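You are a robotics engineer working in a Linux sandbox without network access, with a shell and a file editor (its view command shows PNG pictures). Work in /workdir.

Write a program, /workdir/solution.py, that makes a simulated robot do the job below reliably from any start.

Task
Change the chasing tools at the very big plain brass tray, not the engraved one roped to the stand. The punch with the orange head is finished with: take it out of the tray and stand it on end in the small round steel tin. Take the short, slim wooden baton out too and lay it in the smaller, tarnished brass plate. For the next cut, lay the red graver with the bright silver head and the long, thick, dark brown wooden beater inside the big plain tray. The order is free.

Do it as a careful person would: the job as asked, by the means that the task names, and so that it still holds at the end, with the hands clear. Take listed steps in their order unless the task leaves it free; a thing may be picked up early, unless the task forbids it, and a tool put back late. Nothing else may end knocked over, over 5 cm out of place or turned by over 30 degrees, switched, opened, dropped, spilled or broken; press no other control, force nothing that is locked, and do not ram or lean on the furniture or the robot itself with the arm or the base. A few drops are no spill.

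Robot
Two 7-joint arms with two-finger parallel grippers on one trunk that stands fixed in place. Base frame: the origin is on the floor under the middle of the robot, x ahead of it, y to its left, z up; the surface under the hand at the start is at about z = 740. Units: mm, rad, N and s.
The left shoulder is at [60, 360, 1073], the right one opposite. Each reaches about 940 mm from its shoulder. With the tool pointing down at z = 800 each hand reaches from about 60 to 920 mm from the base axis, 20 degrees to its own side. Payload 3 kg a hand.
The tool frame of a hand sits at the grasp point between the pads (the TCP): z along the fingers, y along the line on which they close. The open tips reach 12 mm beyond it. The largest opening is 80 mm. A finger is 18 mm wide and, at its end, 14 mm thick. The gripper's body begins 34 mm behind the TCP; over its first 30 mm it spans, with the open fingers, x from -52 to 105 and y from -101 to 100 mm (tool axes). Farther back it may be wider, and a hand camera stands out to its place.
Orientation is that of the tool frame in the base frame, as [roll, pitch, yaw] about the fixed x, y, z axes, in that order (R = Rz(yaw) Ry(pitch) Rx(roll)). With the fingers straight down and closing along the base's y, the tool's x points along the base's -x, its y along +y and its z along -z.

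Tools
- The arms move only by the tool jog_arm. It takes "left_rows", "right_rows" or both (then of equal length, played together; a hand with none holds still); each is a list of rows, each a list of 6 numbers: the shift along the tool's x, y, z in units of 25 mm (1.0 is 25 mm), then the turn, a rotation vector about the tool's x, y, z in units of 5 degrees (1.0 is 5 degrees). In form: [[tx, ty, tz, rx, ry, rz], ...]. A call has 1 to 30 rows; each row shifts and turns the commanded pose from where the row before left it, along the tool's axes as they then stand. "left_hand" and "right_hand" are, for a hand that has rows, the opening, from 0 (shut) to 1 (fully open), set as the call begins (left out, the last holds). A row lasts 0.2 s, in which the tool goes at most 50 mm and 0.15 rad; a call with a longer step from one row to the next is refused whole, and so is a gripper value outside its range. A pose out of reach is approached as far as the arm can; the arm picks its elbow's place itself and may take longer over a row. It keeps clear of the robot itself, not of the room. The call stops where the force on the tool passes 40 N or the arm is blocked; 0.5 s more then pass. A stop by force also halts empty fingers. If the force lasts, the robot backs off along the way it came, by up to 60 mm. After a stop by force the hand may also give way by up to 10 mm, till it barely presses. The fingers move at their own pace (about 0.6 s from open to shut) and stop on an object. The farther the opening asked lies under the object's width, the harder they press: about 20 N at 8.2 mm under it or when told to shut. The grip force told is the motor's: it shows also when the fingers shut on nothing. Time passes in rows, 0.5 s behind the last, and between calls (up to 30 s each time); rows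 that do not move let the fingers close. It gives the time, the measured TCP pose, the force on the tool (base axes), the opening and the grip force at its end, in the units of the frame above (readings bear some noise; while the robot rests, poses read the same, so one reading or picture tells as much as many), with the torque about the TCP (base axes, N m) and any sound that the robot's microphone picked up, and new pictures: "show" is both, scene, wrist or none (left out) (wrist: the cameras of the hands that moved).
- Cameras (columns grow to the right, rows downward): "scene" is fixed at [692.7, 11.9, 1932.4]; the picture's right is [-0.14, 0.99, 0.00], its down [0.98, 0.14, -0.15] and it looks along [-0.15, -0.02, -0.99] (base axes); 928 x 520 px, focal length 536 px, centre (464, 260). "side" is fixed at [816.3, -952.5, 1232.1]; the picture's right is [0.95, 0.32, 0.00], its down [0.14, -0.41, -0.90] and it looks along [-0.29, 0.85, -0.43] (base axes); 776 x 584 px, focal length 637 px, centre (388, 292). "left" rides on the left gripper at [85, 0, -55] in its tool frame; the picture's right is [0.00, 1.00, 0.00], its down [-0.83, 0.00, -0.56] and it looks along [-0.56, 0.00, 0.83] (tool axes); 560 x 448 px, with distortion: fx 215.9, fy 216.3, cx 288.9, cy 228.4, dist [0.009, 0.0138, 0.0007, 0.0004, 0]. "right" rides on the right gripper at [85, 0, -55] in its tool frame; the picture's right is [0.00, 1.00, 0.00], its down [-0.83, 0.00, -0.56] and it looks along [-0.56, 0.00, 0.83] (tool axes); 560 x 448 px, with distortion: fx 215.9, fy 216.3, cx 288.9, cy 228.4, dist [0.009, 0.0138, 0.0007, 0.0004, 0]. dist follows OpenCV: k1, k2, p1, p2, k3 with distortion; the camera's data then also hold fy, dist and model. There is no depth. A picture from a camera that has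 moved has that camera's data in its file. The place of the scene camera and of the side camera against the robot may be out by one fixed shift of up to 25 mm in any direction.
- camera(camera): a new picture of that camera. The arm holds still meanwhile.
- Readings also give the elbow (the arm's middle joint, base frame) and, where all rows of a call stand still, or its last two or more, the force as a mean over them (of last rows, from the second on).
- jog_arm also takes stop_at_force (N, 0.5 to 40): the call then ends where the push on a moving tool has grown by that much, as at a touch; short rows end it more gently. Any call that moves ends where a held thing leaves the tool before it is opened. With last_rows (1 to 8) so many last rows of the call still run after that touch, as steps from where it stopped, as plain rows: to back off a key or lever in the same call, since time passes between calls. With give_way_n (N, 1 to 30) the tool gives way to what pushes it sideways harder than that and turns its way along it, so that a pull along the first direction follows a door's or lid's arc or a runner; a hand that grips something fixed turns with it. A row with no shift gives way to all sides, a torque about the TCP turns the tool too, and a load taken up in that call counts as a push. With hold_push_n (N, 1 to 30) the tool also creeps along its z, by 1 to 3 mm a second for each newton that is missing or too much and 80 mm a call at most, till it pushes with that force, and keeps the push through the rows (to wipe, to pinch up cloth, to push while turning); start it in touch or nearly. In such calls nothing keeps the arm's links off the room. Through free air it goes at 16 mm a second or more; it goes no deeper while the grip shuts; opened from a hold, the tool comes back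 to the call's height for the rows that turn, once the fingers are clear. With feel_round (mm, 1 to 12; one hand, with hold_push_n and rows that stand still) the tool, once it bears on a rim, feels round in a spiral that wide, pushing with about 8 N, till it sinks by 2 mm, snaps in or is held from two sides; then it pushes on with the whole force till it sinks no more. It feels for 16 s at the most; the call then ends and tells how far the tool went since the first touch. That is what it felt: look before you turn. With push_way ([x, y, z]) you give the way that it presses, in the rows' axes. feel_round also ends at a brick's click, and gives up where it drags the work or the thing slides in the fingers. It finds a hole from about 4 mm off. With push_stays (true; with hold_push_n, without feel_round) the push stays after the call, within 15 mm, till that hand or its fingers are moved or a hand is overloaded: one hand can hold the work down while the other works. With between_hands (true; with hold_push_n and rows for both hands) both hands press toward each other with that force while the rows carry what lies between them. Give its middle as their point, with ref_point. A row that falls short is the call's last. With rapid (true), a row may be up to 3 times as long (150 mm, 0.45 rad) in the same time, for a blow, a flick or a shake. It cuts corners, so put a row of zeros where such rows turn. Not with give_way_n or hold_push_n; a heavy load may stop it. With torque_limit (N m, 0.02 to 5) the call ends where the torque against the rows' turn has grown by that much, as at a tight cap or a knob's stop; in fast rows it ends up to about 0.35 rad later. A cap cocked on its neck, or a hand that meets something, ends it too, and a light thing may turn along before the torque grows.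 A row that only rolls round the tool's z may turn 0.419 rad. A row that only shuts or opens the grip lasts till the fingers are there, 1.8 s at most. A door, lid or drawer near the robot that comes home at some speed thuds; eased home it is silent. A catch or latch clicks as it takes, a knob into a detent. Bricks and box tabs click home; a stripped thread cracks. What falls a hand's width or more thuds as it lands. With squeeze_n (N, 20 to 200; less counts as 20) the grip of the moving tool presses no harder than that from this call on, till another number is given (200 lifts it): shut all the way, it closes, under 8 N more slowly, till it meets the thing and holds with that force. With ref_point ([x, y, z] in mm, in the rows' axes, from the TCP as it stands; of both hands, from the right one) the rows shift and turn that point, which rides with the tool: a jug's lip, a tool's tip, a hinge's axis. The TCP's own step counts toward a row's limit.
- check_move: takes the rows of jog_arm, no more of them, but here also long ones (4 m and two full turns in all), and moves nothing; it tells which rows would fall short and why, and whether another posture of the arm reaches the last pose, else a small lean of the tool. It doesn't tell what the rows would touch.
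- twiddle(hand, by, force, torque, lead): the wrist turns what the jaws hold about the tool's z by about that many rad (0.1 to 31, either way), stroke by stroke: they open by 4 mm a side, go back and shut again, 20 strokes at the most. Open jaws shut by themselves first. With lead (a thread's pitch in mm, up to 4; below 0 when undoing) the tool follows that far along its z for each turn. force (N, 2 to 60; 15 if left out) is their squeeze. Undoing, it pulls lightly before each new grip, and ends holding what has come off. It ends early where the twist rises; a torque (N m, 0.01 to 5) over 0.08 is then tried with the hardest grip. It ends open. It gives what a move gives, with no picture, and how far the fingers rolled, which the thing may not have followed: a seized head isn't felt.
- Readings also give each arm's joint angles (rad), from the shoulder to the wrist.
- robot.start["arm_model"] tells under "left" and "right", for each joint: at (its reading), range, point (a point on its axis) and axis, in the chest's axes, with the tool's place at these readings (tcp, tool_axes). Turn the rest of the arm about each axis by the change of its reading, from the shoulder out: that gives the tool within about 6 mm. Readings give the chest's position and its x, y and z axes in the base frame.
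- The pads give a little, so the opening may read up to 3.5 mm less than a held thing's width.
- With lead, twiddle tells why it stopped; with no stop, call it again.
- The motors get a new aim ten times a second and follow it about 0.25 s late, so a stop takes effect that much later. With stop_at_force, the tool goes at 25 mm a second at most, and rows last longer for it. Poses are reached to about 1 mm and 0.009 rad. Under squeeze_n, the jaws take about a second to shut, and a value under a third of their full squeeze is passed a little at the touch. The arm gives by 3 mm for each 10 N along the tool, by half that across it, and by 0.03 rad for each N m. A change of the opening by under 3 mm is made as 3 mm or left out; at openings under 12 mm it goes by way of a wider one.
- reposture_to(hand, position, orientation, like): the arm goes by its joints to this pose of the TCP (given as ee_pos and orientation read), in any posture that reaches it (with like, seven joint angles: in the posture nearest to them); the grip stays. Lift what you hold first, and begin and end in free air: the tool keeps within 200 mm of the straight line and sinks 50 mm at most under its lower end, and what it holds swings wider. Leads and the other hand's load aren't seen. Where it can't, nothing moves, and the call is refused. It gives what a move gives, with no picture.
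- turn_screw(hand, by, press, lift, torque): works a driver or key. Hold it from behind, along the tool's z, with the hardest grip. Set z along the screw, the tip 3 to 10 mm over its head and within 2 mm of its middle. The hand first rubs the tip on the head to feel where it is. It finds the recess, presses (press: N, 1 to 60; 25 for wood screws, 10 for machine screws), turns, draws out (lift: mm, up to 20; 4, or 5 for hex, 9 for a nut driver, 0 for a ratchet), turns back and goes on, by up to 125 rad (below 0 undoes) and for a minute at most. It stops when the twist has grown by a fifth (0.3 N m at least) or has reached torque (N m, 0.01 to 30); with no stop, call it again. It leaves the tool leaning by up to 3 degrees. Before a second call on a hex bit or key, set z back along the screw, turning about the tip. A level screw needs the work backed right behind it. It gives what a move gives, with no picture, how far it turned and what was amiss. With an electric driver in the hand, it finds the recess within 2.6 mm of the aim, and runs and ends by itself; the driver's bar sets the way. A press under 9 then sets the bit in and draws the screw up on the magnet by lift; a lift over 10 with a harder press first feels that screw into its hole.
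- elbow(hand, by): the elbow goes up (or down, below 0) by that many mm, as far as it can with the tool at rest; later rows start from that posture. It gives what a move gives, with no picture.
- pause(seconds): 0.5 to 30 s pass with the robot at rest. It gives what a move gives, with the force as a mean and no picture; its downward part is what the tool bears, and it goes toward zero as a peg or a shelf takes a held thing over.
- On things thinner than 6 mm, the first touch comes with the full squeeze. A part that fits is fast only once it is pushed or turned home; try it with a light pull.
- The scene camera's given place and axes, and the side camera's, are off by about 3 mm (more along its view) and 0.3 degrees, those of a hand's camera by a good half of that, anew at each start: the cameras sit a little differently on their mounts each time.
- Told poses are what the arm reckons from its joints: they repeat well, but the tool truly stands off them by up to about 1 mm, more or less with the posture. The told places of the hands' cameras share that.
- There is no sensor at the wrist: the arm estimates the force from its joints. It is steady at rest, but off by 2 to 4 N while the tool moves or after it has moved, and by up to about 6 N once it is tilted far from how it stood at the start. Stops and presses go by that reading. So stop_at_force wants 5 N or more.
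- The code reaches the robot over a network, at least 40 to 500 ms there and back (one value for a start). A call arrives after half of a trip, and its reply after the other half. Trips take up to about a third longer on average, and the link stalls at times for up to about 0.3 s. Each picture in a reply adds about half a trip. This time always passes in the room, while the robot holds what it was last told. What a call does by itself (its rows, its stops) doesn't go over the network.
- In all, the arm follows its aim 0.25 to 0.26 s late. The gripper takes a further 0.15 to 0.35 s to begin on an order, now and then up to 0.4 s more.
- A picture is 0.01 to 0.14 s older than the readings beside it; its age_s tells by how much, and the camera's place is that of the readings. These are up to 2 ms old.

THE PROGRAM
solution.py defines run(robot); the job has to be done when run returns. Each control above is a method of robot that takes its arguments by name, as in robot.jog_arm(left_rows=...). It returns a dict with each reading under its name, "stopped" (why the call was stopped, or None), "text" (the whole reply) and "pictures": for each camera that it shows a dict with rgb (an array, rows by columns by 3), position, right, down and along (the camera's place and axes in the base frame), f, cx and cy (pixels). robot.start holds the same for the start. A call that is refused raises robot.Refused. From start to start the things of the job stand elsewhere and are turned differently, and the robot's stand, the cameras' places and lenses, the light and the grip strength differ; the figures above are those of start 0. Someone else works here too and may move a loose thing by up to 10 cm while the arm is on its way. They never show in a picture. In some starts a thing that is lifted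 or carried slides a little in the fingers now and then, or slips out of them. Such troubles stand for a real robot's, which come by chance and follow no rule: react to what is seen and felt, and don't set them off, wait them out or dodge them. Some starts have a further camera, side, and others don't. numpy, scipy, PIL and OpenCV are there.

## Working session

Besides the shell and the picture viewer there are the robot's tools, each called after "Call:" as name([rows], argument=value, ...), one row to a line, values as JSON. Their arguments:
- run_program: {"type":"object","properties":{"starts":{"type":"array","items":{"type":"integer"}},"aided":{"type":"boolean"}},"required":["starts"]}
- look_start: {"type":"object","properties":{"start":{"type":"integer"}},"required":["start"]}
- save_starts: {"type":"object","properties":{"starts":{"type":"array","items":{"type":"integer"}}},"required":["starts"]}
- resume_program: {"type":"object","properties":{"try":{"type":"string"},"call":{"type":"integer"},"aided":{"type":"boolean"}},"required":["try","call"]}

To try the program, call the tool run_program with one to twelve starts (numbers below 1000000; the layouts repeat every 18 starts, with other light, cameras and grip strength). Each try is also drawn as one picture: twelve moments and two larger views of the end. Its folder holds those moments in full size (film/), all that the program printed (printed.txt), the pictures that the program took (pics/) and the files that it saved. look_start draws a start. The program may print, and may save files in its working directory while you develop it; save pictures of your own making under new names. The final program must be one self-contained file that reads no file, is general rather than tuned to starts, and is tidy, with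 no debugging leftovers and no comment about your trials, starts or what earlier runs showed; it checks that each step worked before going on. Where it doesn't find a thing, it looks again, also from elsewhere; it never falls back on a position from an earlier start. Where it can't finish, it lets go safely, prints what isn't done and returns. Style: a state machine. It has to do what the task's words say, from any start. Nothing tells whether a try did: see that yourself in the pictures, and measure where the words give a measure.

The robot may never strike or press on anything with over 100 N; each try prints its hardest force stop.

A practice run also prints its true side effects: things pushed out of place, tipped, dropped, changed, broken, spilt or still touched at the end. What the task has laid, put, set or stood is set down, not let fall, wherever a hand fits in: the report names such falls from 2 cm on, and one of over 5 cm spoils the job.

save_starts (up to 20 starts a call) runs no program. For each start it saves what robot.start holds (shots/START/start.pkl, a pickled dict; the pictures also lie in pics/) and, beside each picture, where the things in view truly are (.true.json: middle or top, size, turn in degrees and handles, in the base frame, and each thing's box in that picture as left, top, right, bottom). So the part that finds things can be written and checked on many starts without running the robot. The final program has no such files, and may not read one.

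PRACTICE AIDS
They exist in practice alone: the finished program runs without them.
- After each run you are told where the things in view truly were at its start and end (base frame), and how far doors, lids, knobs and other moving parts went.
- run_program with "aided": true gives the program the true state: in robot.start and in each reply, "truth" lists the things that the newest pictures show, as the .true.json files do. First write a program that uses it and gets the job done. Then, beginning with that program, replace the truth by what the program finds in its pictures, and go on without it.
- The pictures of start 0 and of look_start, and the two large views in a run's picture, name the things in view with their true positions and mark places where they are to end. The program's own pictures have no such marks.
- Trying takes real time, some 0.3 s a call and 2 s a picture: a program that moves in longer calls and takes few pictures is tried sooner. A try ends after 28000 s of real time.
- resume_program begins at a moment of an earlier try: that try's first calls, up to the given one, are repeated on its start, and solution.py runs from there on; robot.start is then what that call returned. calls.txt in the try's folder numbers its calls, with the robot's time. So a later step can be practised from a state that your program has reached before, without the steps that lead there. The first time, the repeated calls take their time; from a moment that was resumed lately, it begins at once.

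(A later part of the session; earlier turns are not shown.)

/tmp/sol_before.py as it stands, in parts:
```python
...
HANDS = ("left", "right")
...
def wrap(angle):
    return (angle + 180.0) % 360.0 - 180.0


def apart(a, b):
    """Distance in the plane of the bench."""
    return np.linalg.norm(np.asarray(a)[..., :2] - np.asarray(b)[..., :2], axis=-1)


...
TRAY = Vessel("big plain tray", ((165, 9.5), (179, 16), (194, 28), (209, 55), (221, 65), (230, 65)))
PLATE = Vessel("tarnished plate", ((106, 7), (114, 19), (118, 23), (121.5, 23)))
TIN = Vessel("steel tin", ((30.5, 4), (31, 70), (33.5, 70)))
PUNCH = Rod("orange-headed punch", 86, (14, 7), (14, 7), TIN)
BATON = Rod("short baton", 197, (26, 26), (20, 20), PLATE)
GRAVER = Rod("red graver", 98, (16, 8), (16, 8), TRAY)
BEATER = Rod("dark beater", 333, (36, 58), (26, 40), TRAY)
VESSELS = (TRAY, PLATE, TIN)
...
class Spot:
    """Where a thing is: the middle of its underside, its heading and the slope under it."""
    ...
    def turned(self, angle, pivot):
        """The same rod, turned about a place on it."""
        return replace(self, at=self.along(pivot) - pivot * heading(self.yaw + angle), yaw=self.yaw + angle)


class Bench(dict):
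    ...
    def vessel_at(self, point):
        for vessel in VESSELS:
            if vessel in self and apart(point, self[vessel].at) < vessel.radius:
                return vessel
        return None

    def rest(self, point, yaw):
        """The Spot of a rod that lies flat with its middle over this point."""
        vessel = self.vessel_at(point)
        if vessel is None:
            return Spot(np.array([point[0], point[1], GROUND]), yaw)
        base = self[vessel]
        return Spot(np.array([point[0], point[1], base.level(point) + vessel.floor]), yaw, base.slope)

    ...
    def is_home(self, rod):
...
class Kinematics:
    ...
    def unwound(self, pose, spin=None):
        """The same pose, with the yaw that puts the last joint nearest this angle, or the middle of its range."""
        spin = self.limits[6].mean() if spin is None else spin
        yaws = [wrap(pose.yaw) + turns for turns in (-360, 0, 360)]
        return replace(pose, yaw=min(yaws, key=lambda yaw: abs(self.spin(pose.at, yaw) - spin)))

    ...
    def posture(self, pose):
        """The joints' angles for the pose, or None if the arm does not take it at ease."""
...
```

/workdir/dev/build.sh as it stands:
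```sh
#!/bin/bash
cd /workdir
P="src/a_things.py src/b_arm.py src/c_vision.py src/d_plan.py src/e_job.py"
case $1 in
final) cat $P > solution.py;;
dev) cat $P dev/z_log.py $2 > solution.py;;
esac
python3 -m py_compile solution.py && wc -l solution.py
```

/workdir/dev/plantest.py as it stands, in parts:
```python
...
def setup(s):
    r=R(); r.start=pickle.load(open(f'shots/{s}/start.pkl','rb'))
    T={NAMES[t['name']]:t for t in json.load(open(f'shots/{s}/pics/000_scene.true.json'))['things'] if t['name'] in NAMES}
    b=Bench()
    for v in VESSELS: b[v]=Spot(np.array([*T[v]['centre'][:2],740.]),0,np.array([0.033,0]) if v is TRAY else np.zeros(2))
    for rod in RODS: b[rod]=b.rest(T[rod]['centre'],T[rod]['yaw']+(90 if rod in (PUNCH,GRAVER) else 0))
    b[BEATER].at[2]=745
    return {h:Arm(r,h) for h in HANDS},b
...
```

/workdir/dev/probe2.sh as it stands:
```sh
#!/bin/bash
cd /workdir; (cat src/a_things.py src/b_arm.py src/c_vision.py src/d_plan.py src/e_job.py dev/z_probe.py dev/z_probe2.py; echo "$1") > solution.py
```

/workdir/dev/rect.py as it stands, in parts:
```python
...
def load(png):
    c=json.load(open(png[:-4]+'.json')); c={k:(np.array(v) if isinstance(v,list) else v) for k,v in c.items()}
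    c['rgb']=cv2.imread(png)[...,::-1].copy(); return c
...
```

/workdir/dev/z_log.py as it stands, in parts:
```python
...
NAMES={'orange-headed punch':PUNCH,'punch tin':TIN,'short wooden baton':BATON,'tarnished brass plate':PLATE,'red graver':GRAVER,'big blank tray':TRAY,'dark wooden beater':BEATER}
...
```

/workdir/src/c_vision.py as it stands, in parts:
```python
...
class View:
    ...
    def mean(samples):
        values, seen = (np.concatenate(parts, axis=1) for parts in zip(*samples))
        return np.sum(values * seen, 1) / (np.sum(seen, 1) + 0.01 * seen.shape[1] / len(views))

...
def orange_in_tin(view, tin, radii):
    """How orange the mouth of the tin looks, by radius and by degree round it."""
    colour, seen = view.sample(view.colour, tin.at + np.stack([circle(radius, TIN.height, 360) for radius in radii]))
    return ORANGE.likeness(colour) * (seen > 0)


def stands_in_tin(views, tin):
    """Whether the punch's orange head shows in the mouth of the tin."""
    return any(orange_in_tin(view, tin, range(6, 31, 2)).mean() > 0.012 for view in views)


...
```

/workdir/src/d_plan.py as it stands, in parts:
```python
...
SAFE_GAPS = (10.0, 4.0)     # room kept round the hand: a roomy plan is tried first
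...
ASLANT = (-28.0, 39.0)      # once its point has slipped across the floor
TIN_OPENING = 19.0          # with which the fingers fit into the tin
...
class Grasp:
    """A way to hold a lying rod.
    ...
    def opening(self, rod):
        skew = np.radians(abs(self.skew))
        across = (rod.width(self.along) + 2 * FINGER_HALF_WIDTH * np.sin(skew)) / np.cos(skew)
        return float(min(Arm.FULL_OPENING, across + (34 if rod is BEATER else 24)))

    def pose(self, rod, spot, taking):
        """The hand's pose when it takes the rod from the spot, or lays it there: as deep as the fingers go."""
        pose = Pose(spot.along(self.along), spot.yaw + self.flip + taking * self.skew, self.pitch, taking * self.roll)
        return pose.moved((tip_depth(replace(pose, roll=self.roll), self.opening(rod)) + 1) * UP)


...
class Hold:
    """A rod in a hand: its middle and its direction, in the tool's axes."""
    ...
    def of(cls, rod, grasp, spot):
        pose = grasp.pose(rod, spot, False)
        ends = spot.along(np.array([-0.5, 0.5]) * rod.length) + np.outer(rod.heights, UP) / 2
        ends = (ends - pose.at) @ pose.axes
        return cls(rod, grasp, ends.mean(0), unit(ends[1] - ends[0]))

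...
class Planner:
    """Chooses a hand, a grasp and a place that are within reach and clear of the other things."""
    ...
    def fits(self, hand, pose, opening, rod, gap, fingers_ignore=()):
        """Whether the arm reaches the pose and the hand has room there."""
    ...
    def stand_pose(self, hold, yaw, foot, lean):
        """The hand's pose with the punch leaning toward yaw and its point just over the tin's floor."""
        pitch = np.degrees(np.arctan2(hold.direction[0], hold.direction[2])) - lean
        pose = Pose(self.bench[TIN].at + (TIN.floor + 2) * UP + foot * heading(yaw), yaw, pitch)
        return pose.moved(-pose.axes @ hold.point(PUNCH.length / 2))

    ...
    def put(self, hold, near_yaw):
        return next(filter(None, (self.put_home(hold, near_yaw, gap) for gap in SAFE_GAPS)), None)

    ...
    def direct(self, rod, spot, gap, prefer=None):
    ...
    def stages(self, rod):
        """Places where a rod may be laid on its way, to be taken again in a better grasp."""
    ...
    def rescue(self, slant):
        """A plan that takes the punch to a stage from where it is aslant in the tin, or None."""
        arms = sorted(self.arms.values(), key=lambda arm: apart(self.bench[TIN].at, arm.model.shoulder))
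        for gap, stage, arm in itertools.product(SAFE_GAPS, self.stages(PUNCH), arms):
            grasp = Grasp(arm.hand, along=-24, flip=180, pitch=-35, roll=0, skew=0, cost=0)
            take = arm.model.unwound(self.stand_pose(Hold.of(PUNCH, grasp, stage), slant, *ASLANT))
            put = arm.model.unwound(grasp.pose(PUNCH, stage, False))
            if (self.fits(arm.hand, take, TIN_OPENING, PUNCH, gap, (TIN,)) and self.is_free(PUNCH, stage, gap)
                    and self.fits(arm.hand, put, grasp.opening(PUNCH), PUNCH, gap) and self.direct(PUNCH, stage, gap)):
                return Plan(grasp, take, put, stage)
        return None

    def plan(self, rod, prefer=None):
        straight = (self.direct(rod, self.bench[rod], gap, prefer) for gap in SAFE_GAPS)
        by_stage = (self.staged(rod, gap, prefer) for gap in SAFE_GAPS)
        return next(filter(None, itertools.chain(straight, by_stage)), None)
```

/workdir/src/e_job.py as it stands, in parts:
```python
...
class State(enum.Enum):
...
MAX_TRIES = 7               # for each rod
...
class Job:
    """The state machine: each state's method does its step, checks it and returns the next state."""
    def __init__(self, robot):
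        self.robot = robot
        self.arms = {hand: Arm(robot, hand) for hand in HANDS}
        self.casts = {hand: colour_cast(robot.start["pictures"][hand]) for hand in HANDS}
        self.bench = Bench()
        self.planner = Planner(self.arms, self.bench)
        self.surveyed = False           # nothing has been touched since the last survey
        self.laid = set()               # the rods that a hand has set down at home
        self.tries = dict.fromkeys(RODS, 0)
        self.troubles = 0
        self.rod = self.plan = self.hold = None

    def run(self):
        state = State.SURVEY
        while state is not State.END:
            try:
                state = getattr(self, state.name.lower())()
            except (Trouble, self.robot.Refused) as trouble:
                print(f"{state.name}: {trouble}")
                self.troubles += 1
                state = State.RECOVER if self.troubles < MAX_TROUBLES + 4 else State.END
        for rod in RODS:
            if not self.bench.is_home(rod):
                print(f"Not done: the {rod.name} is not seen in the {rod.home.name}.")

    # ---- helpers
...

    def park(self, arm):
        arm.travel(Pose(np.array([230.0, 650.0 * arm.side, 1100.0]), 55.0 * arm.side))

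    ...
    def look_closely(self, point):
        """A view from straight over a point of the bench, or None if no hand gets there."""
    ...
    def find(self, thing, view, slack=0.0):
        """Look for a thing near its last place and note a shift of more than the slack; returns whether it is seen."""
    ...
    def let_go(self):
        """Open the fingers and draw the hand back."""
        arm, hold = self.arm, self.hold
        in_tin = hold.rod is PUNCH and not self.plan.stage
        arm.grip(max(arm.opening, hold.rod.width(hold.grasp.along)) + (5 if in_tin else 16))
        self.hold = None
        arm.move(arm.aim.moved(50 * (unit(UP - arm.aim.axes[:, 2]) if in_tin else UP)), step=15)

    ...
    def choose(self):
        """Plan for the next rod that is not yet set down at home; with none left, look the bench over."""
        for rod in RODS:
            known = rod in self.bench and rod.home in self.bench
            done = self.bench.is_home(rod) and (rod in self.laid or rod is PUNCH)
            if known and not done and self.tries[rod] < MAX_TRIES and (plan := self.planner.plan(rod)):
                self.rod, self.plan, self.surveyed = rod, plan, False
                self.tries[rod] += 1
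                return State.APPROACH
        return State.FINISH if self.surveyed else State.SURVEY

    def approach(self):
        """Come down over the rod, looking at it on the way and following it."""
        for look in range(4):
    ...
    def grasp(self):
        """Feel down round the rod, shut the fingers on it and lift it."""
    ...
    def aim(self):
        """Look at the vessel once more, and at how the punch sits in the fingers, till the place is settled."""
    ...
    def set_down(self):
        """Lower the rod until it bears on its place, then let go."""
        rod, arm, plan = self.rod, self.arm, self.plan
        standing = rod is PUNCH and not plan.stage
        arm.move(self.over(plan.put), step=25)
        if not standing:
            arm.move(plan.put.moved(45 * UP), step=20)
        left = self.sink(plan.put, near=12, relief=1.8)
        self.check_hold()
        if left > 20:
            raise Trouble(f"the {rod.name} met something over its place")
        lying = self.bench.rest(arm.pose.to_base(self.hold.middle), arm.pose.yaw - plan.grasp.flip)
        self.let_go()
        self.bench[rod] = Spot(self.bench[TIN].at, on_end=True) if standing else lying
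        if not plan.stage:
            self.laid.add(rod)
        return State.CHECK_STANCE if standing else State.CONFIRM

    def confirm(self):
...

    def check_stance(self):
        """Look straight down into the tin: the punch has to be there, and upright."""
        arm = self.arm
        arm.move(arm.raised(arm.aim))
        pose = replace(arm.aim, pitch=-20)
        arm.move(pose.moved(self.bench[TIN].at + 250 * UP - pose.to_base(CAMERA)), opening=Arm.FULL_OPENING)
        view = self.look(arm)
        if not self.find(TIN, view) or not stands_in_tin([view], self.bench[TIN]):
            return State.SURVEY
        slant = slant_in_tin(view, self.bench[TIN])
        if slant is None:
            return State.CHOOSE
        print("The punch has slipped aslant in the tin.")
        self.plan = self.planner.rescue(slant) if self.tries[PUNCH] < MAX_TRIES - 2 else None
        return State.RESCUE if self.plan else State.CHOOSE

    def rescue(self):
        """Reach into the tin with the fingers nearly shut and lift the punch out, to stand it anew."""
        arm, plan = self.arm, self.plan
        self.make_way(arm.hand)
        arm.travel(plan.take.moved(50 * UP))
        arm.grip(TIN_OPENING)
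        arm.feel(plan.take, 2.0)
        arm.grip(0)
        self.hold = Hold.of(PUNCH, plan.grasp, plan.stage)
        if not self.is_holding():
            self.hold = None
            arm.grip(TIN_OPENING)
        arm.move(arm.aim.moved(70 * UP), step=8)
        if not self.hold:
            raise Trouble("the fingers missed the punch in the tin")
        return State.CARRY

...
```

```bash
cd /workdir; ls runs/052_start775644 runs/052_start775644/pics; cat runs/052_start775644/trace.txt; cat runs/052_start775644/calls.txt | tail -8
```

```text
runs/052_start775644:
calls.txt
film
film.png
log.pkl
pics
printed.txt
solution.py
trace.txt

runs/052_start775644/pics:
077_left.json
077_left.png
078_right.json
078_right.png
079_scene.json
079_scene.png
082_right.json
082_right.png
[ 137.4] CHECK_STANCE orange-headed punch right at [ 488.6 -126.2  870.7] y110 p56 w18.8
    look 0
      tin    ok  sc 1.32 sh 1.00 oth 0.51 at [ 483.2 -117.   740. ] y0 err [ 1.2 -2. ]
[ 143.8] CHOOSE 
55 135.4 s jog_arm
56 137.4 s jog_arm
57 137.7 s camera
58 138.3 s camera
59 138.9 s camera
60 140.5 s jog_arm
61 143.8 s jog_arm
62 144.1 s camera
```

```bash
cd /workdir; python3 -c "
from PIL import Image
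import json,numpy as np
im=Image.open('runs/052_start775644/pics/082_right.png'); print(im.size)
j=json.load(open('runs/052_start775644/pics/082_right.json')); print(j)
im.resize((1120,896),Image.LANCZOS).save('v/a.png')
"
```

```text
(560, 448)
{'position': [482.2, -115.6, 989.4], 'right': [-0.9371, -0.349, 0.0079], 'down': [-0.3366, 0.9093, 0.2446], 'along': [-0.0925, 0.2266, -0.9695], 'f': 215.9, 'cx': 288.9, 'cy': 228.4, 'fy': 216.3, 'dist': [0.009, 0.0138, 0.0007, 0.0004, 0], 'model': 'radial', 'age_s': 0.023}
```

View /workdir/v/a.png

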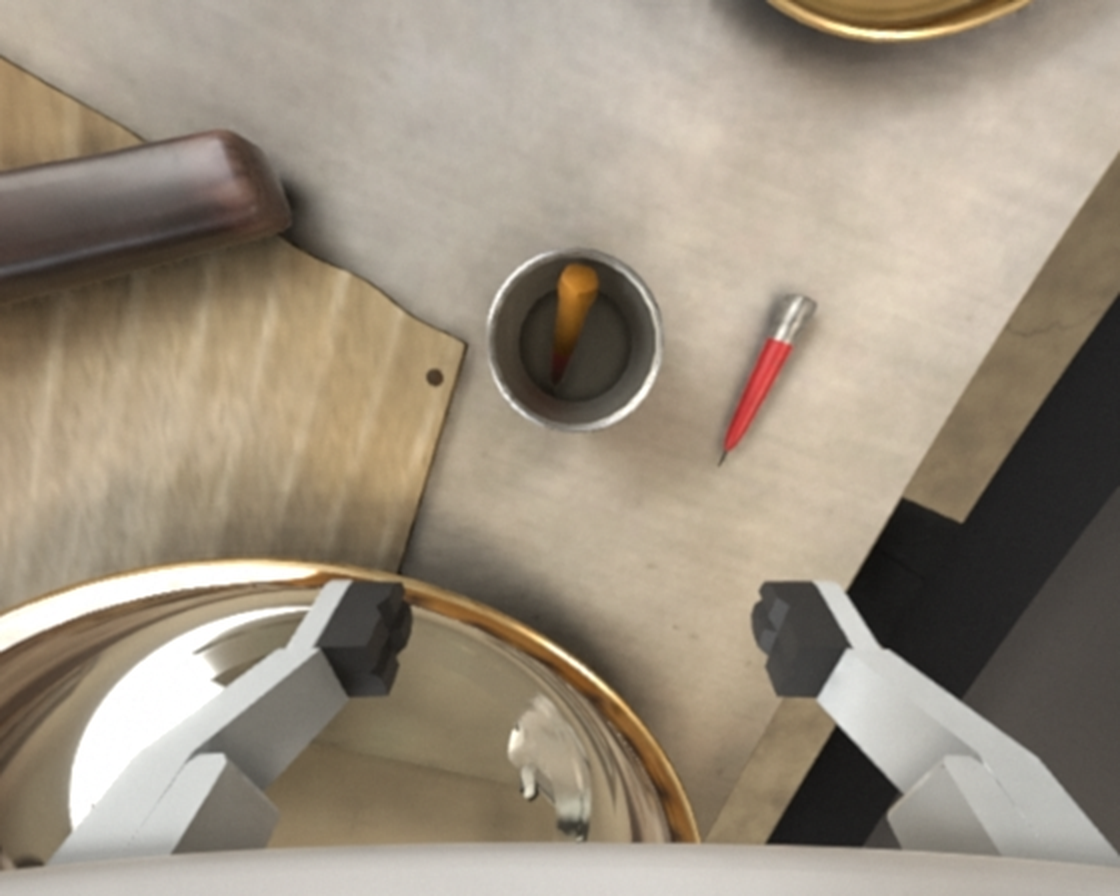

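```bash
cd /workdir; cat dev/plantest.py | head -60; cat dev/base.py; ls shots | head -30
```

```text
import sys, pickle, json, time
exec(''.join(open(f'src/{n}.py').read() for n in ('a_things','b_arm','d_plan')))
np.set_printoptions(precision=1, suppress=True)
NAMES={'orange-headed punch':PUNCH,'punch tin':TIN,'short wooden baton':BATON,'tarnished brass plate':PLATE,'red graver':GRAVER,'big blank tray':TRAY,'dark wooden beater':BEATER}
class R: pass
def setup(s):
    r=R(); r.start=pickle.load(open(f'shots/{s}/start.pkl','rb'))
    T={NAMES[t['name']]:t for t in json.load(open(f'shots/{s}/pics/000_scene.true.json'))['things'] if t['name'] in NAMES}
    b=Bench()
    for v in VESSELS: b[v]=Spot(np.array([*T[v]['centre'][:2],740.]),0,np.array([0.033,0]) if v is TRAY else np.zeros(2))
    for rod in RODS: b[rod]=b.rest(T[rod]['centre'],T[rod]['yaw']+(90 if rod in (PUNCH,GRAVER) else 0))
    b[BEATER].at[2]=745
    return {h:Arm(r,h) for h in HANDS},b
if __name__=='__main__':
  for s in range(18):
    arms,b=setup(s); P=Planner(arms,b); print('==',s)
    for rod in RODS:
        for k in range(2):
            t=time.time(); p=P.plan(rod)
            if p is None: print('  ',rod.name,'NONE',round(time.time()-t,1)); break
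            g=p.grasp
            print('   %-8s %-5s s%4d flip%4d p%4d r%3d sk%4d take y%5.0f | put %s y%5.0f p%3.0f  %s  %.1fs'%(rod.name.split()[-1],g.hand,g.along,g.flip,g.pitch,g.roll,g.skew,p.take.yaw,p.put.at,p.put.yaw,p.put.pitch,'STAGE' if p.stage else '',time.time()-t))
            if p.stage: b[rod]=p.stage; continue
            if rod is PUNCH: b[rod]=Spot(b[TIN].at+4*UP,on_end=True)
            else:
                yaw=p.put.yaw-g.flip; b[rod]=b.rest(p.put.at-g.along*heading(yaw),yaw)
            break
import numpy as np, cv2, pickle, json, time
from scipy.spatial.transform import Rotation as Rot
np.set_printoptions(precision=2, suppress=True, linewidth=160)
def unit(v):
    v=np.asarray(v,float); return v/np.linalg.norm(v)
def pose(r,h): return np.array(r[h+'_ee_pos'],float), Rot.from_euler('xyz',r[h+'_orientation']).as_matrix()
def tool(yaw,pitch=0,roll=0):
    """yaw (deg): heading of the tool's -x; pitch>0: fingers point toward that heading"""
    R0=np.diag([-1.,1,-1])
    return Rot.from_euler('z',yaw,degrees=True).as_matrix()@Rot.from_euler('x',roll,degrees=True).as_matrix()@Rot.from_euler('y',-pitch,degrees=True).as_matrix()@R0
def rows_to(p0,R0,p1,R1,step=40,turn=0.13,n=None):
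    w=Rot.from_matrix(R0.T@R1).as_rotvec()
    n=n or max(1,int(np.ceil(np.linalg.norm(p1-p0)/step)),int(np.ceil(np.linalg.norm(w)/turn)))
    rows=[]
    for k in range(n):
        Rk=R0@Rot.from_rotvec(w*k/n).as_matrix()
        rows.append(list(Rk.T@(p1-p0)/n/25)+list(np.degrees(w)/n/5))
    return [[float(x) for x in r] for r in rows]
class B:
    def __init__(s,robot):
        s.robot=robot; s.r=robot.start; s.n=0; s.truth=robot.start.get('truth')
    def note(s,r):
        s.r=r
        if r.get('truth'): s.truth=r['truth']
        return r
    def go(s,h,p,R=None,step=40,turn=0.13,grip=None,quiet=False,**kw):
        p0,R0=pose(s.r,h); R=R0 if R is None else R; p=np.array(p,float)
        rows=rows_to(p0,R0,p,R,step,turn)
        if grip is not None: kw[h+'_hand']=grip
        for i in range(0,len(rows),30):
            r=s.note(s.robot.jog_arm(**{h+'_rows':rows[i:i+30]},**kw))
            if r['stopped']: break
        p1,R1=pose(r,h)
        if not quiet: print('go',h,p,'err',p1-p,'rot err %.3f'%np.linalg.norm(Rot.from_matrix(R.T@R1).as_rotvec()),'F',r[h+'_force'],'T',r[h+'_ft_torque'],'w',r[h+'_grip_width'],'t',r['clock'],r['stopped'],'q',r[h+'_joint angles'])
        return r
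    def grip(s,h,g,n=6,**kw):
        r=s.note(s.robot.jog_arm(**{h+'_rows':[[0]*6]*n,h+'_hand':g},**kw))
        print('grip',h,g,r[h+'_grip_width'],r[h+'_finger_force'],'F',r[h+'_force'],'T',r[h+'_ft_torque'],r[h+'_ee_pos'],r['clock'],r['stopped'])
        return r
    def pic(s,c,tag=''):
        r=s.robot.camera(camera=c)
        if r.get('truth'): s.truth=r['truth']
        return r['pictures'][c]
    def T(s,name):
        t=s.truth
        if isinstance(t,dict): t=t['things']
        for x in t:
            if x['name']==name: return x
0
1
10
11
12
13
14
15
16
17
2
3
4
5
6
7
8
9
```

```bash
cd /workdir; cat > dev/restest.py <<'E'
import sys,time
exec(open('dev/plantest.py').read().split("if __name__")[0])
from multiprocessing import Pool
def one(s):
    arms,b=setup(s); P=Planner(arms,b)
    b[BATON]=b.rest(b[PLATE].at,0); out=''
    p=P.plan(PUNCH)
    if p.stage: b[PUNCH]=p.stage; p=P.plan(PUNCH)
    b[PUNCH]=Spot(b[TIN].at,on_end=True); tm=0
    for d in range(-180,180,20):
        t=time.time(); r=P.rescue(wrap(p.put.yaw+d)); tm=max(tm,time.time()-t)
        out+='.' if r is None else (r.grasp.hand[0].upper() if r.grasp.flip else r.grasp.hand[0])
    return f"{s:2d} {p.grasp.hand:5s} y{wrap(p.put.yaw):5.0f} tin {b[TIN].at[:2]} tray {b[TRAY].at[:2]} {out[:9]}|{out[9:]} {tm:.1f}s"
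with Pool(6) as p:
    for l in p.map(one,range(18)): print(l)
E
nproc; OMP_NUM_THREADS=1 python3 dev/restest.py
```

```text
2
 0 right y  110 tin [ 528. -122.] tray [564. 240.] .RRRR.RRR|RRRRRR... 1.6s
 1 right y  110 tin [ 505. -101.] tray [514. 240.] ..RRR..RR|RRRRRRR.. 1.7s
 2 right y  120 tin [459. -63.] tray [514. 290.] .RRR...RR|RRRRRRR.. 1.6s
 3 right y  110 tin [657. -80.] tray [614. 290.] .RRRRRRRR|RRRRRR... 1.5s
 4 right y  120 tin [515. -24.] tray [564. 290.] .RRRRRRRR|RRRRRRR.. 1.6s
 5 right y  120 tin [516. -30.] tray [514. 340.] .RRRRRRRR|RRRRRRR.. 1.5s
 6 right y  110 tin [ 482. -115.] tray [514. 240.] ..RR...RR|RRRRRRR.. 1.6s
 7 right y  120 tin [518.  39.] tray [564. 340.] .RRRRRRRR|RRRRRRR.. 1.5s
 8 right y  120 tin [491. -20.] tray [564. 290.] .RRRRRRRR|RRRRRRR.. 1.5s
 9 right y  120 tin [548.  -9.] tray [564. 340.] .RRRRRRRR|RRRRRR... 1.5s
10 right y  130 tin [516.  99.] tray [564. 390.] .RRRRRRRR|RRRRRR... 1.6s
11 right y  110 tin [521. -48.] tray [564. 290.] .RRRRRRRR|RRRRRRR.. 1.5s
12 right y  110 tin [ 514. -115.] tray [564. 240.] .RRRR..RR|RRRRRRR.. 1.4s
13 right y  100 tin [ 507. -179.] tray [564. 290.] ..RRR..RR|RRRRRRR.. 1.6s
14 right y  110 tin [552. -17.] tray [614. 340.] .RRRRRRRR|RRRRRRR.. 1.5s
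15 right y  120 tin [539.  16.] tray [564. 340.] RRRRRRRRR|RRRRRR... 1.3s
16 right y  110 tin [ 509. -118.] tray [564. 290.] .RRR...RR|RRRRRRR.. 1.6s
17 right y  110 tin [544. -68.] tray [564. 240.] .RRRRRRRR|RRRRRRR.. 1.3s
```

```bash
cd /workdir; cat > dev/restest2.py <<'E'
exec(open('dev/plantest.py').read().split("if __name__")[0])
for s in (0,6,13):
    arms,b=setup(s); P=Planner(arms,b); b[BATON]=b.rest(b[PLATE].at,0); b[PUNCH]=Spot(b[TIN].at,on_end=True)
    print(s,arms['left'].model.limits[6],arms['right'].model.limits[6])
    for arm in arms.values():
        grasp = Grasp(arm.hand, along=-24, flip=180, pitch=-35, roll=0, skew=0, cost=0)
        st=P.stages(PUNCH)
        o=''
        for sl in range(-180,180,20):
            take = arm.model.unwound(P.stand_pose(Hold.of(PUNCH, grasp, st[0]), sl, *ASLANT))
            o+='Y' if P.fits(arm.hand, take, TIN_OPENING, PUNCH, 4, (TIN,)) else ('r' if arm.model.posture(take) is None else 'c')
        print('  ',arm.hand,'take by slant -180..',o[:9],o[9:])
        for turn in (0,45,90,135,180,-135,-90,-45):
            o=''
            for stage in st:
                stage=replace(stage,yaw=turn)
                put = arm.model.unwound(grasp.pose(PUNCH, stage, False))
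                o+=('Y' if P.fits(arm.hand, put, grasp.opening(PUNCH), PUNCH, 4) else ('r' if arm.model.posture(put) is None else 'c'))+('d ' if P.direct(PUNCH,stage,4) else '- ')
            print('       turn',turn,o)
E
OMP_NUM_THREADS=1 python3 dev/restest2.py
```

```text
0 [-3.6  2.1] [-3.6  2.1]
   left take by slant -180.. YYYYYYYYY YYYrrrYYY
       turn 0 rd rd rd rd rd rd rd 
       turn 45 Yd Yd Yd Yd rd Yd Yd 
       turn 90 Yd Yd Yd Yd Yd Yd Yd 
       turn 135 Yd Yd Yd Yd Yd cd Yd 
       turn 180 Yd Yd Yd Yd Yd Yd Yd 
       turn -135 Yd Yd Yd Yd Yd cd Yd 
       turn -90 Yd Yd Yd Yd Yd Yd Yd 
       turn -45 rd rd rd rd rd r- rd 
   right take by slant -180.. YYYrrrrYY YrrYYYYYY
       turn 0 Yd Yd Yd Yd Yd Yd Yd 
       turn 45 rd rd rd rd rd Yd Yd 
       turn 90 rd rd rd rd rd rd rd 
       turn 135 Yd Yd Yd rd Yd rd rd 
       turn 180 rd rd rd rd rd rd rd 
       turn -135 rd rd rd rd rd rd rd 
       turn -90 rd rd rd rd rd rd rd 
       turn -45 rd Yd Yd rd Yd r- rd 
6 [-3.6  2.1] [-3.6  2.1]
   left take by slant -180.. YYYYYYYYY YYYrrrYYY
       turn 0 rd rd rd rd rd rd rd 
       turn 45 Yd Yd Yd Yd rd Yd rd 
       turn 90 Yd Yd Yd Yd Yd Yd Yd 
       turn 135 Yd Yd Yd Yd Yd cd Yd 
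       turn 180 Yd Yd Yd Yd Yd Yd Yd 
       turn -135 Yd Yd Yd Yd Yd cd Yd 
       turn -90 Yd Yd Yd Yd Yd Yd Yd 
       turn -45 rd rd rd rd rd rd rd 
   right take by slant -180.. YYYrrrrYY YrrYYYYYY
       turn 0 Yd Yd Yd Yd Yd Yd Yd 
       turn 45 rd rd rd rd rd rd Yd 
       turn 90 rd rd rd rd rd rd rd 
       turn 135 Yd Yd Yd Yd Yd rd rd 
       turn 180 rd rd Yd rd rd rd rd 
       turn -135 rd rd rd rd rd rd rd 
       turn -90 rd rd rd rd rd rd rd 
       turn -45 Yd Yd Yd Yd Yd rd rd 
13 [-3.6  2.1] [-3.6  2.1]
   left take by slant -180.. YYYYYYYYY YYYrrrYYY
       turn 0 rd rd rd rd rd rd rd 
       turn 45 Yd Yd Yd Yd rd Yd rd 
       turn 90 Yd Yd Yd Yd Yd Yd Yd 
       turn 135 Yd Yd Yd Yd Yd cd Yd 
       turn 180 Yd Yd Yd Yd Yd Yd Yd 
       turn -135 Yd Yd Yd Yd Yd cd Yd 
       turn -90 Yd Yd Yd Yd Yd Yd Yd 
       turn -45 rd rd rd rd rd rd rd 
   right take by slant -180.. YYYrrrrYY YrrYYYYYY
       turn 0 Yd Yd Yd Yd Yd rd rd 
       turn 45 Yd rd rd rd rd Yd Yd 
       turn 90 rd rd rd rd rd rd rd 
       turn 135 rd Yd Yd rd Yd rd rd 
       turn 180 rd rd rd rd rd rd rd 
       turn -135 rd rd rd rd rd rd rd 
       turn -90 rd rd rd rd rd rd rd 
       turn -45 rd rd Yd rd rd rd rd 
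```

```bash
cd /workdir; python3 - <<'E'
p='src/d_plan.py'; s=open(p).read()
old=s[s.index("        for gap, stage, arm in itertools.product(SAFE_GAPS, self.stages(PUNCH), arms):"):s.index("            take = arm.model.unwound(self.stand_pose(")]
new='''        stages = [stage.turned(turn, 0) for turn in (0, 20, -20, 40, -40, 60, -60) for stage in self.stages(PUNCH)]
        for gap, stage, arm in itertools.product(SAFE_GAPS, stages, arms):
            grasp = Grasp(arm.hand, along=-24, flip=180, pitch=-35, roll=0, skew=0, cost=0)
'''
s=s.replace(old,new); open(p,'w').write(s)
E
sed -i "s/out+='.' if r is None else .*/out+=' .  ' if r is None else f'{r.grasp.hand[0].upper()}{r.stage.yaw:<3.0f}'/; s/{out\[:9\]}|{out\[9:\]}/{out[:36]}|{out[36:]}/; s/tin {b\[TIN\].at\[:2\]} tray {b\[TRAY\].at\[:2\]} //; s/Pool(6)/Pool(2)/" dev/restest.py; OMP_NUM_THREADS=1 python3 dev/restest.py
```

```text
 0 right y  110 L20 R0  R0  R0  R0  L20 R0  R0  R0  |R0  R0  R0  R0  R0  R0  L20 L20 L20  0.5s
 1 right y  110 L20 L20 R0  R0  R0  L20 R-60R0  R0  |R0  R0  R0  R0  R0  R0  R0  L20 L20  1.1s
 2 right y  120 L40 R0  R0  R0  L40 L40  .  R0  R0  |R0  R0  R0  R0  R0  R0  R0  L40 L40  2.4s
 3 right y  110 L20 R0  R0  R0  R0  R0  R0  R0  R0  |R0  R0  R0  R0  R0  R0  L20 L20 L20  0.4s
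 4 right y  120 L40 R0  R0  R0  R0  R0  R0  R0  R0  |R0  R0  R0  R0  R0  R0  R0  L40 L40  0.8s
 5 right y  120 L40 R0  R0  R0  R0  R0  R0  R0  R0  |R0  R0  R0  R0  R0  R0  R0  L40 L40  0.8s
 6 right y  110 L20 L20 R0  R0  L20 L20  .  R0  R0  |R0  R0  R0  R0  R0  R0  R0  L20 L20  2.3s
 7 right y  120 L40 R0  R0  R0  R0  R0  R0  R0  R0  |R0  R0  R0  R0  R0  R0  R0  L40 L40  0.9s
 8 right y  120 L40 R0  R0  R0  R0  R0  R0  R0  R0  |R0  R0  R0  R0  R0  R0  R0  L40 L40  0.8s
 9 right y  120 L40 R0  R0  R0  R0  R0  R0  R0  R0  |R0  R0  R0  R0  R0  R0  L40 L40 L40  0.9s
10 right y  130 L40 R0  R0  R0  R0  R0  R0  R0  R0  |R0  R0  R0  R0  R0  R0  L40 L40 L40  0.9s
11 right y  110 L40 R0  R0  R0  R0  R0  R0  R0  R0  |R0  R0  R0  R0  R0  R0  R0  L40 L40  0.8s
12 right y  110 L20 R0  R0  R0  R0  L20 R60 R0  R0  |R0  R0  R0  R0  R0  R0  R0  L20 L20  1.0s
13 right y  100 L20 L20 R0  R0  R0  L20 L20 R0  R0  |R0  R0  R0  R0  R0  R0  R0  L20 L20  0.5s
14 right y  110 L40 R0  R0  R0  R0  R0  R0  R0  R0  |R0  R0  R0  R0  R0  R0  R0  L40 L40  0.8s
15 right y  120 R0  R0  R0  R0  R0  R0  R0  R0  R0  |R0  R0  R0  R0  R0  R0  L40 L40 L40  0.8s
16 right y  110 L20 R0  R0  R0  L20 L20 R60 R0  R0  |R0  R0  R0  R0  R0  R0  R0  L20 L20  1.0s
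17 right y  110 L20 R0  R0  R0  R0  R0  R0  R0  R0  |R0  R0  R0  R0  R0  R0  R0  L20 L20  0.4s
```

```bash
cd /workdir; cp -r src dev/src_before_stance; python3 - <<'E'
p='src/e_job.py'; s=open(p).read()
def rep(a,b):
    global s
    assert s.count(a)==1,(s.count(a),a)
    s=s.replace(a,b)
rep('''            if not self.bench.is_home(rod):
                print(f"Not done: the {rod.name} is not seen in the {rod.home.name}.")
''','''            if not self.is_done(rod):
                print(f"Not done: the {rod.name} is not seen to be properly in the {rod.home.name}.")
''')
rep('''        self.laid = set()               # the rods that a hand has set down at home
''','''        self.laid = set()               # the rods set down at home by a hand; the punch once it is seen upright
''')
rep('''    def park(self, arm):
''','''    def is_done(self, rod):
        return rod in self.laid and self.bench.is_home(rod)

    def park(self, arm):
''')
rep('''        in_tin = hold.rod is PUNCH and not self.plan.stage
''','''        in_tin = self.bench.vessel_at(arm.aim.at) is TIN
''')
rep('''            known = rod in self.bench and rod.home in self.bench
            done = self.bench.is_home(rod) and (rod in self.laid or rod is PUNCH)
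            if known and not done and self.tries[rod] < MAX_TRIES and (plan := self.planner.plan(rod)):
                self.rod, self.plan, self.surveyed = rod, plan, False
                self.tries[rod] += 1
                return State.APPROACH
''','''            known = rod in self.bench and rod.home in self.bench
            if not known or self.is_done(rod) or self.tries[rod] >= MAX_TRIES:
                continue
            in_tin = self.bench[rod].on_end
            self.rod, self.plan = rod, None if in_tin else self.planner.plan(rod)
            if in_tin or self.plan:
                self.surveyed = False
                self.tries[rod] += 1
                return State.CHECK_STANCE if in_tin else State.APPROACH
''')
rep('''        self.bench[rod] = Spot(self.bench[TIN].at, on_end=True) if standing else lying
        if not plan.stage:
            self.laid.add(rod)
        return State.CHECK_STANCE if standing else State.CONFIRM
''','''        if standing:
            self.bench[rod] = Spot(self.bench[TIN].at, on_end=True)
            return State.CHECK_STANCE
        self.bench[rod] = lying
        if not plan.stage:
            self.laid.add(rod)
        return State.CONFIRM
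''')
a=s.index('    def check_stance(self):'); b=s.index('    def rescue(self):')
s=s[:a]+'''    def check_stance(self):
        """Look straight down into the tin: the punch has to be there, and upright."""
        view = self.look_closely(self.bench[TIN].at)
        if view is None or not self.find(TIN, view) or not stands_in_tin([view], self.bench[TIN]):
            return State.SURVEY
        if apart(view.position, self.bench[TIN].at) > 15:
            return State.CHOOSE
        slant = slant_in_tin(view, self.bench[TIN])
        if slant is None:
            self.laid.add(PUNCH)
            return State.CHOOSE
        print("The punch has slipped aslant in the tin.")
        self.plan = self.planner.rescue(slant)
        if self.plan and self.tries[PUNCH] < MAX_TRIES - 2:
            return State.RESCUE
        self.tries[PUNCH] = MAX_TRIES
        return State.CHOOSE

'''+s[b:]
s=s.lstrip('\n'); s='\n\n'+s
open(p,'w').write(s)
E
tail -c 200 src/d_plan.py | cat -A | tail -3; head -c 120 src/e_job.py | cat -A | head -4; head -c 120 src/d_plan.py | cat -A | head -4; tail -c 100 src/c_vision.py | cat -A | tail -3
cat > dev/z_stance.py <<'E'


# ---- development: begin at the check of the stance
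_slant=slant_in_tin
def slant_in_tin(view,tin):
    r=_slant(view,tin); t=TRUE.get(PUNCH); tt=TRUE.get(TIN)
    print(f"stance inner {orange_in_tin(view,tin,range(2,9)).mean():.3f} mouth {orange_in_tin(view,tin,range(6,31,2)).mean():.3f} slant {r}", t and t['tilt'], tt and (tin.at[:2]-tt['centre'][:2]))
    return r
def run(robot):
    pics={}
    for h in HANDS: pics[h]=robot.camera(camera=h)['pictures'][h]
    robot.start['pictures']=pics
    job=Job(robot); r=robot.camera(camera='scene')
    T={NAMES[t['name']]:t for t in r['truth'] if t['name'] in NAMES}
    for v in VESSELS: job.bench[v]=Spot(np.array([*T[v]['centre'][:2],740.]),0,np.array([0.033,0]) if v is TRAY else np.zeros(2))
    for rod in (BATON,GRAVER,BEATER):
        if rod in T: job.bench[rod]=job.bench.rest(T[rod]['centre'],T[rod]['yaw']+(90 if rod is GRAVER else 0))
    job.bench[PUNCH]=Spot(job.bench[TIN].at,on_end=True); job.laid={BATON}; job.rod=PUNCH
    state=State.CHECK_STANCE
    while True:
        try: state=getattr(job,state.name.lower())()
        except Trouble as e: print(state,e); state=State.RECOVER
        if state is State.APPROACH and job.rod is not PUNCH or state is State.END: return
E
bash dev/build.sh dev dev/z_stance.py
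```

```text
        by_stage = (self.staged(rod, gap, prefer) for gap in SAFE_GAPS)$
        return next(filter(None, itertools.chain(straight, by_stage)), None)$
$
$
$
# ------------------------------------------------------------------- the job$
$
$
# ------------------------------------------------------------------ planning$
$
SAFE_GAPS = (10.0, 4.0)     # room kept replace(hold, middle=pivot + (reaches[best, 0] - PUNCH_BAND[0]) * ways[best], direction=ways[best])$
1440 solution.py
```

Call:
resume_program(try="046_start775644", call=56, aided=true)

```text
start 775644: the program ran to its end; ended at 269 s after 60 calls; force stops 0; side effects: none; picture: runs/053_start775644/film.png
truly, at the start (base frame, mm): orange-headed punch middle [438.0, 240.0, 751.0], turned -90.0 degrees; punch tin middle [482.0, -115.0, 775.0], turned -15.0 degrees; short wooden baton middle [510.0, 130.0, 760.0], turned 0.0 degrees; tarnished brass plate middle [438.0, -391.0, 751.0], turned -170.0 degrees; red graver middle [380.0, -129.0, 745.0], turned 0.0 degrees; big blank tray middle [514.0, 240.0, 775.0], turned -90.0 degrees; dark wooden beater middle [776.0, -39.0, 766.0], turned 35.0 degrees; black footed tray middle [796.0, -445.0, 799.0], turned 0.0 degrees; black-headed punch middle [802.0, -156.0, 744.0], turned 70.0 degrees; black footed tray middle [797.0, -442.0, 782.0], turned -45.0 degrees; black footed tray middle [798.0, -440.0, 765.0], turned -90.0 degrees
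truly, at the end (base frame, mm): orange-headed punch middle [476.0, -98.0, 786.0], turned 158.0 degrees; punch tin middle [481.0, -116.0, 775.0], turned -13.0 degrees; short wooden baton middle [433.0, -393.0, 758.0], turned -1.0 degrees; tarnished brass plate middle [438.0, -391.0, 751.0], turned -170.0 degrees; red graver middle [380.0, -129.0, 745.0], turned 0.0 degrees; big blank tray middle [514.0, 240.0, 775.0], turned -90.0 degrees; dark wooden beater middle [776.0, -39.0, 766.0], turned 35.0 degrees; black-headed punch middle [802.0, -156.0, 744.0], turned 70.0 degrees
stance inner 0.408 mouth 0.139 slant -68.89704199957116 38 [-0.5 -0.4]
The punch has slipped aslant in the tin.
stance inner 0.000 mouth 0.051 slant None 12 [-0.5 -0.8]
```

```bash
cd /workdir; cat runs/053_start775644/trace.txt | cut -c1-190
```

```text
[ 137.4] CHECK_STANCE 
    look 0
      tin    ok  sc 1.39 sh 1.00 oth 0.39 at [ 481.5 -115.4  740. ] y0 err [-0.5 -0.4]
[ 150.0] RESCUE orange-headed punch left at [ 230.2  649.8 1100. ] y55 p-0 w80.0
[ 179.4] CARRY orange-headed punch left at [ 484.6 -122.4  874.9] y-69 p15 w11.6
[ 181.0] SET_DOWN orange-headed punch left at [ 484.5 -122.   930.9] y-69 p15 w11.6
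      left -0.5 F [-0.7, -2.2, 0.9] ff 35.8
[ 199.3] CONFIRM orange-headed punch left at [543.6 179.2 817.7] y-160 p-35 w28.4
    look 1
      moved orange-headed punch ((487.0, -112.0, 778.0), 101.0, 38) -> ((563.0, 208.0, 756.0), -84.0, 89)
      punch  ok  sc 1.43 sh 1.00 oth 0.84 at [565.4 209.2 751.2] y7 err [2.5 0.9 1.2]
[ 200.9] CHOOSE 
[ 200.9] APPROACH orange-headed punch right at [ 230.  -650.2 1100.1] y-55 p0 w80.0
    look 2
      punch  ok  sc 1.41 sh 1.00 oth 0.87 at [564.7 207.2 751.1] y6 err [ 1.6 -0.9  0.1]
    look 3
      punch  ok  sc 1.36 sh 1.00 oth 0.81 at [563.4 207.1 751.1] y7 err [ 0.3 -0.9  1. ]
[ 216.4] GRASP orange-headed punch right at [528.  203.3 846.1] y186 p-35 w80.0 s-37 flip180 p-35 r0 sk0 stage False
      left -1.4 F [-2.4, -0.5, 2.9] ff 0.2
[ 230.4] CARRY orange-headed punch right at [526.5 202.5 789.9] y187 p-35 w12.8
[ 232.5] AIM orange-headed punch right at [526.4 201.9 881.9] y187 p-35 w12.8
    look 4
      moved orange-headed punch ((563.0, 208.0, 756.0), -84.0, 89) -> ((428.0, -144.0, 895.0), 172.0, 54)
      tin    ok  sc 1.54 sh 1.00 oth 0.85 at [ 482.  -118.8  740. ] y0 err [ 1.  -2.8]
    look 5
      moved orange-headed punch ((428.0, -144.0, 895.0), 172.0, 54) -> ((478.0, -102.0, 913.0), 159.0, 8)
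      hold slide 2.0 lean 8.9 middle [ 477.7 -102.8  911.9] ([478.0, -102.0, 913.0], 8)
      tin    ok  sc 1.37 sh 1.00 oth 0.61 at [ 481.9 -121.4  740. ] y0 err [ 0.9 -5.4]
[ 240.1] SET_DOWN orange-headed punch right at [ 478.4 -105.8  951.9] y106 p46 w12.8
      left -3.1 F [2.2, -1.2, -0.5] ff 36.0
[ 258.0] CHECK_STANCE orange-headed punch right at [ 483.9 -122.9  872.8] y107 p46 w18.8
    look 6
      moved orange-headed punch ((478.0, -102.0, 913.0), 159.0, 8) -> ((476.0, -98.0, 786.0), 158.0, 12)
      tin    ok  sc 1.31 sh 1.00 oth 0.42 at [ 480.5 -116.8  740. ] y0 err [-0.5 -0.8]
[ 267.9] CHOOSE 
```

View /workdir/runs/053_start775644/film.png

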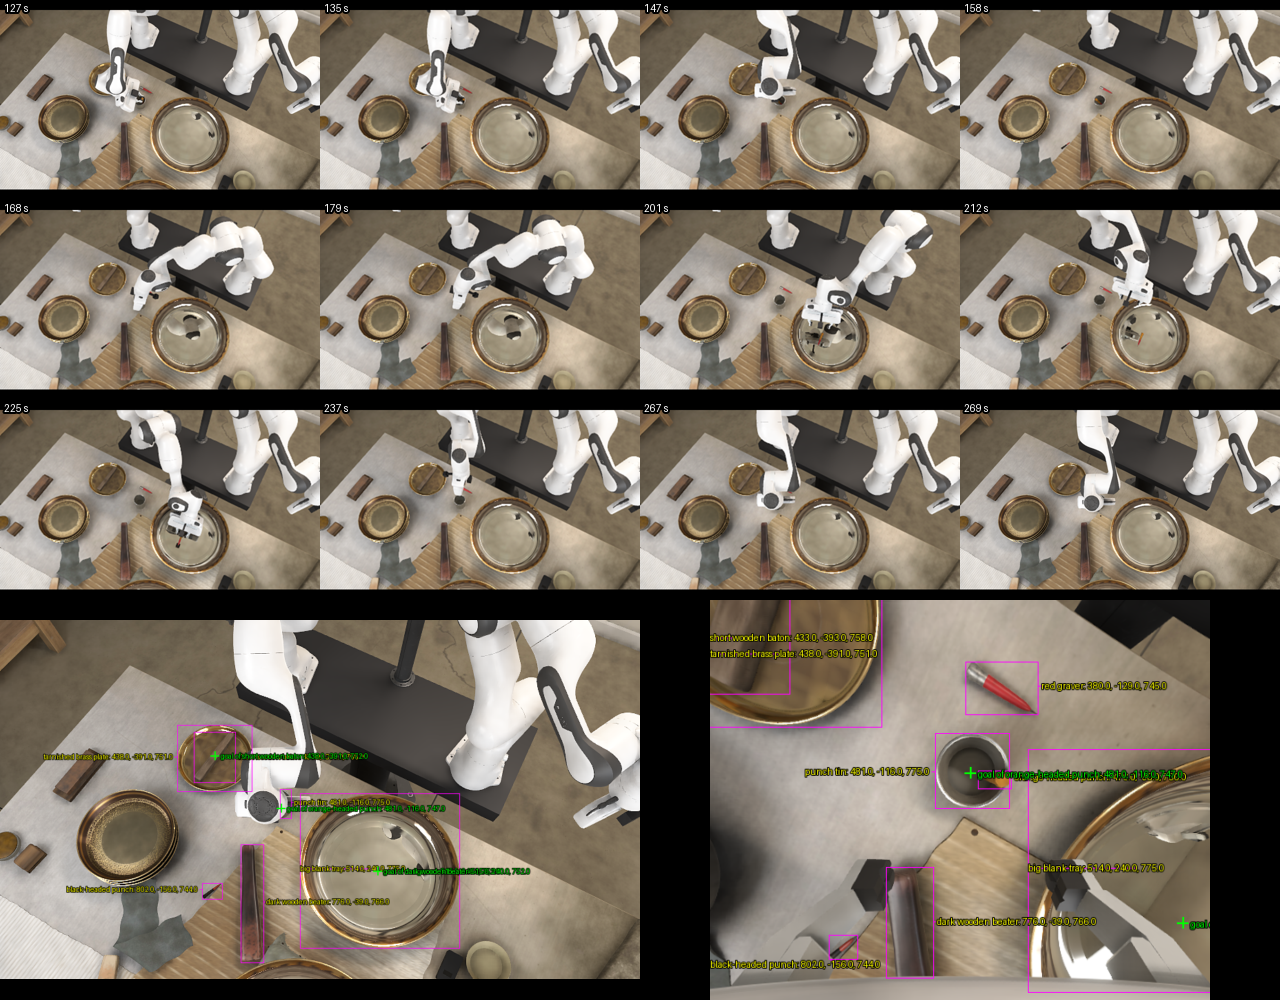

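```bash
cd /workdir; ls runs/020_start376951; grep -n -i -A3 "SET_DOWN orange" runs/020_start376951/trace.txt | cut -c1-160; grep -n "CONFIRM orange" runs/020_start376951/trace.txt | cut -c1-160;  sed -n 48,75p runs/020_start376951/calls.txt | tr '\n' ';'
```

```text
calls.txt
film
film.png
log.pkl
pics
printed.txt
solution.py
trace.txt
46:[ 107.5] SET_DOWN orange-headed punch right at [ 504.6 -171.8  952.2] y100 p49 w12.9
47-      left -3.2 stopped stopped in row 18 (right hand): the 
48-[ 122.3] CONFIRM orange-headed punch right at [ 507.9 -189.5  871.4] y100 p47 w18.9
49-    look 12
48:[ 122.3] CONFIRM orange-headed punch right at [ 507.9 -189.5  871.4] y100 p47 w18.9
48 107.6 s camera;49 109.0 s jog_arm;50 114.3 s jog_arm;51 118.5 s jog_arm;52 120.7 s jog_arm;53 122.3 s jog_arm;54 123.6 s jog_arm;55 126.0 s jog_arm;56 126.1 s camera;57 127.9 s jog_arm;58 131.5 s reposture_to;59 133.6 s jog_arm;60 133.7 s camera;61 135.8 s jog_arm;62 135.9 s camera;63 138.3 s jog_arm;64 141.8 s jog_arm;65 144.0 s jog_arm;66 145.6 s jog_arm;67 147.7 s jog_arm;68 149.9 s jog_arm;69 154.3 s jog_arm;70 154.4 s camera;71 156.2 s jog_arm;72 157.8 s jog_arm;73 159.8 s jog_arm;74 163.7 s jog_arm;75 165.9 s jog_arm;
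```

Call:
resume_program(try="020_start376951", call=53, aided=true)

```text
start 376951: the program ran to its end; ended at 398 s after 117 calls; force stops 0; side effects: none; picture: runs/054_start376951/film.png
truly, at the start (base frame, mm): orange-headed punch middle [488.0, 290.0, 751.0], turned -90.0 degrees; punch tin middle [507.0, -179.0, 775.0], turned -120.0 degrees; short wooden baton middle [560.0, 180.0, 760.0], turned 0.0 degrees; tarnished brass plate middle [450.0, -461.0, 751.0], turned 62.0 degrees; red graver middle [430.0, -79.0, 745.0], turned 0.0 degrees; big blank tray middle [564.0, 290.0, 775.0], turned -90.0 degrees; dark wooden beater middle [826.0, 11.0, 766.0], turned 35.0 degrees; black footed tray middle [846.0, -395.0, 799.0], turned 0.0 degrees; black footed tray middle [847.0, -392.0, 782.0], turned -45.0 degrees; black-headed punch middle [852.0, -106.0, 744.0], turned 70.0 degrees
truly, at the end (base frame, mm): orange-headed punch middle [539.0, 160.0, 753.0], turned -99.0 degrees; punch tin middle [502.0, -154.0, 775.0], turned -126.0 degrees; short wooden baton middle [450.0, -461.0, 758.0], turned 0.0 degrees; tarnished brass plate middle [450.0, -461.0, 751.0], turned 62.0 degrees; red graver middle [430.0, -79.0, 745.0], turned 0.0 degrees; big blank tray middle [564.0, 290.0, 775.0], turned -90.0 degrees; dark wooden beater middle [826.0, 11.0, 766.0], turned 35.0 degrees; black-headed punch middle [852.0, -106.0, 744.0], turned 70.0 degrees; grey buffing rag middle [1031.0, -206.0, 748.0], its own corners [[1003.0, -189.0, 741.0], [917.0, -350.0, 750.0], [984.0, -170.0, 744.0], [1009.0, -64.0, 747.0]], 88% lying open; big engraved tray middle [1112.0, 333.0, 936.0], turned -78.0 degrees
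stance inner 0.522 mouth 0.128 slant 108.74196683108904 38 [-0.9  1.5]
The punch has slipped aslant in the tin.
State.RESCUE the fingers missed the punch in the tin
stance inner 0.506 mouth 0.133 slant 107.56919243715 39 [-1.2  1.3]
The punch has slipped aslant in the tin.
State.RESCUE the fingers missed the punch in the tin
stance inner 0.529 mouth 0.124 slant 103.00397640452854 39 [-1.   1.9]
The punch has slipped aslant in the tin.
```

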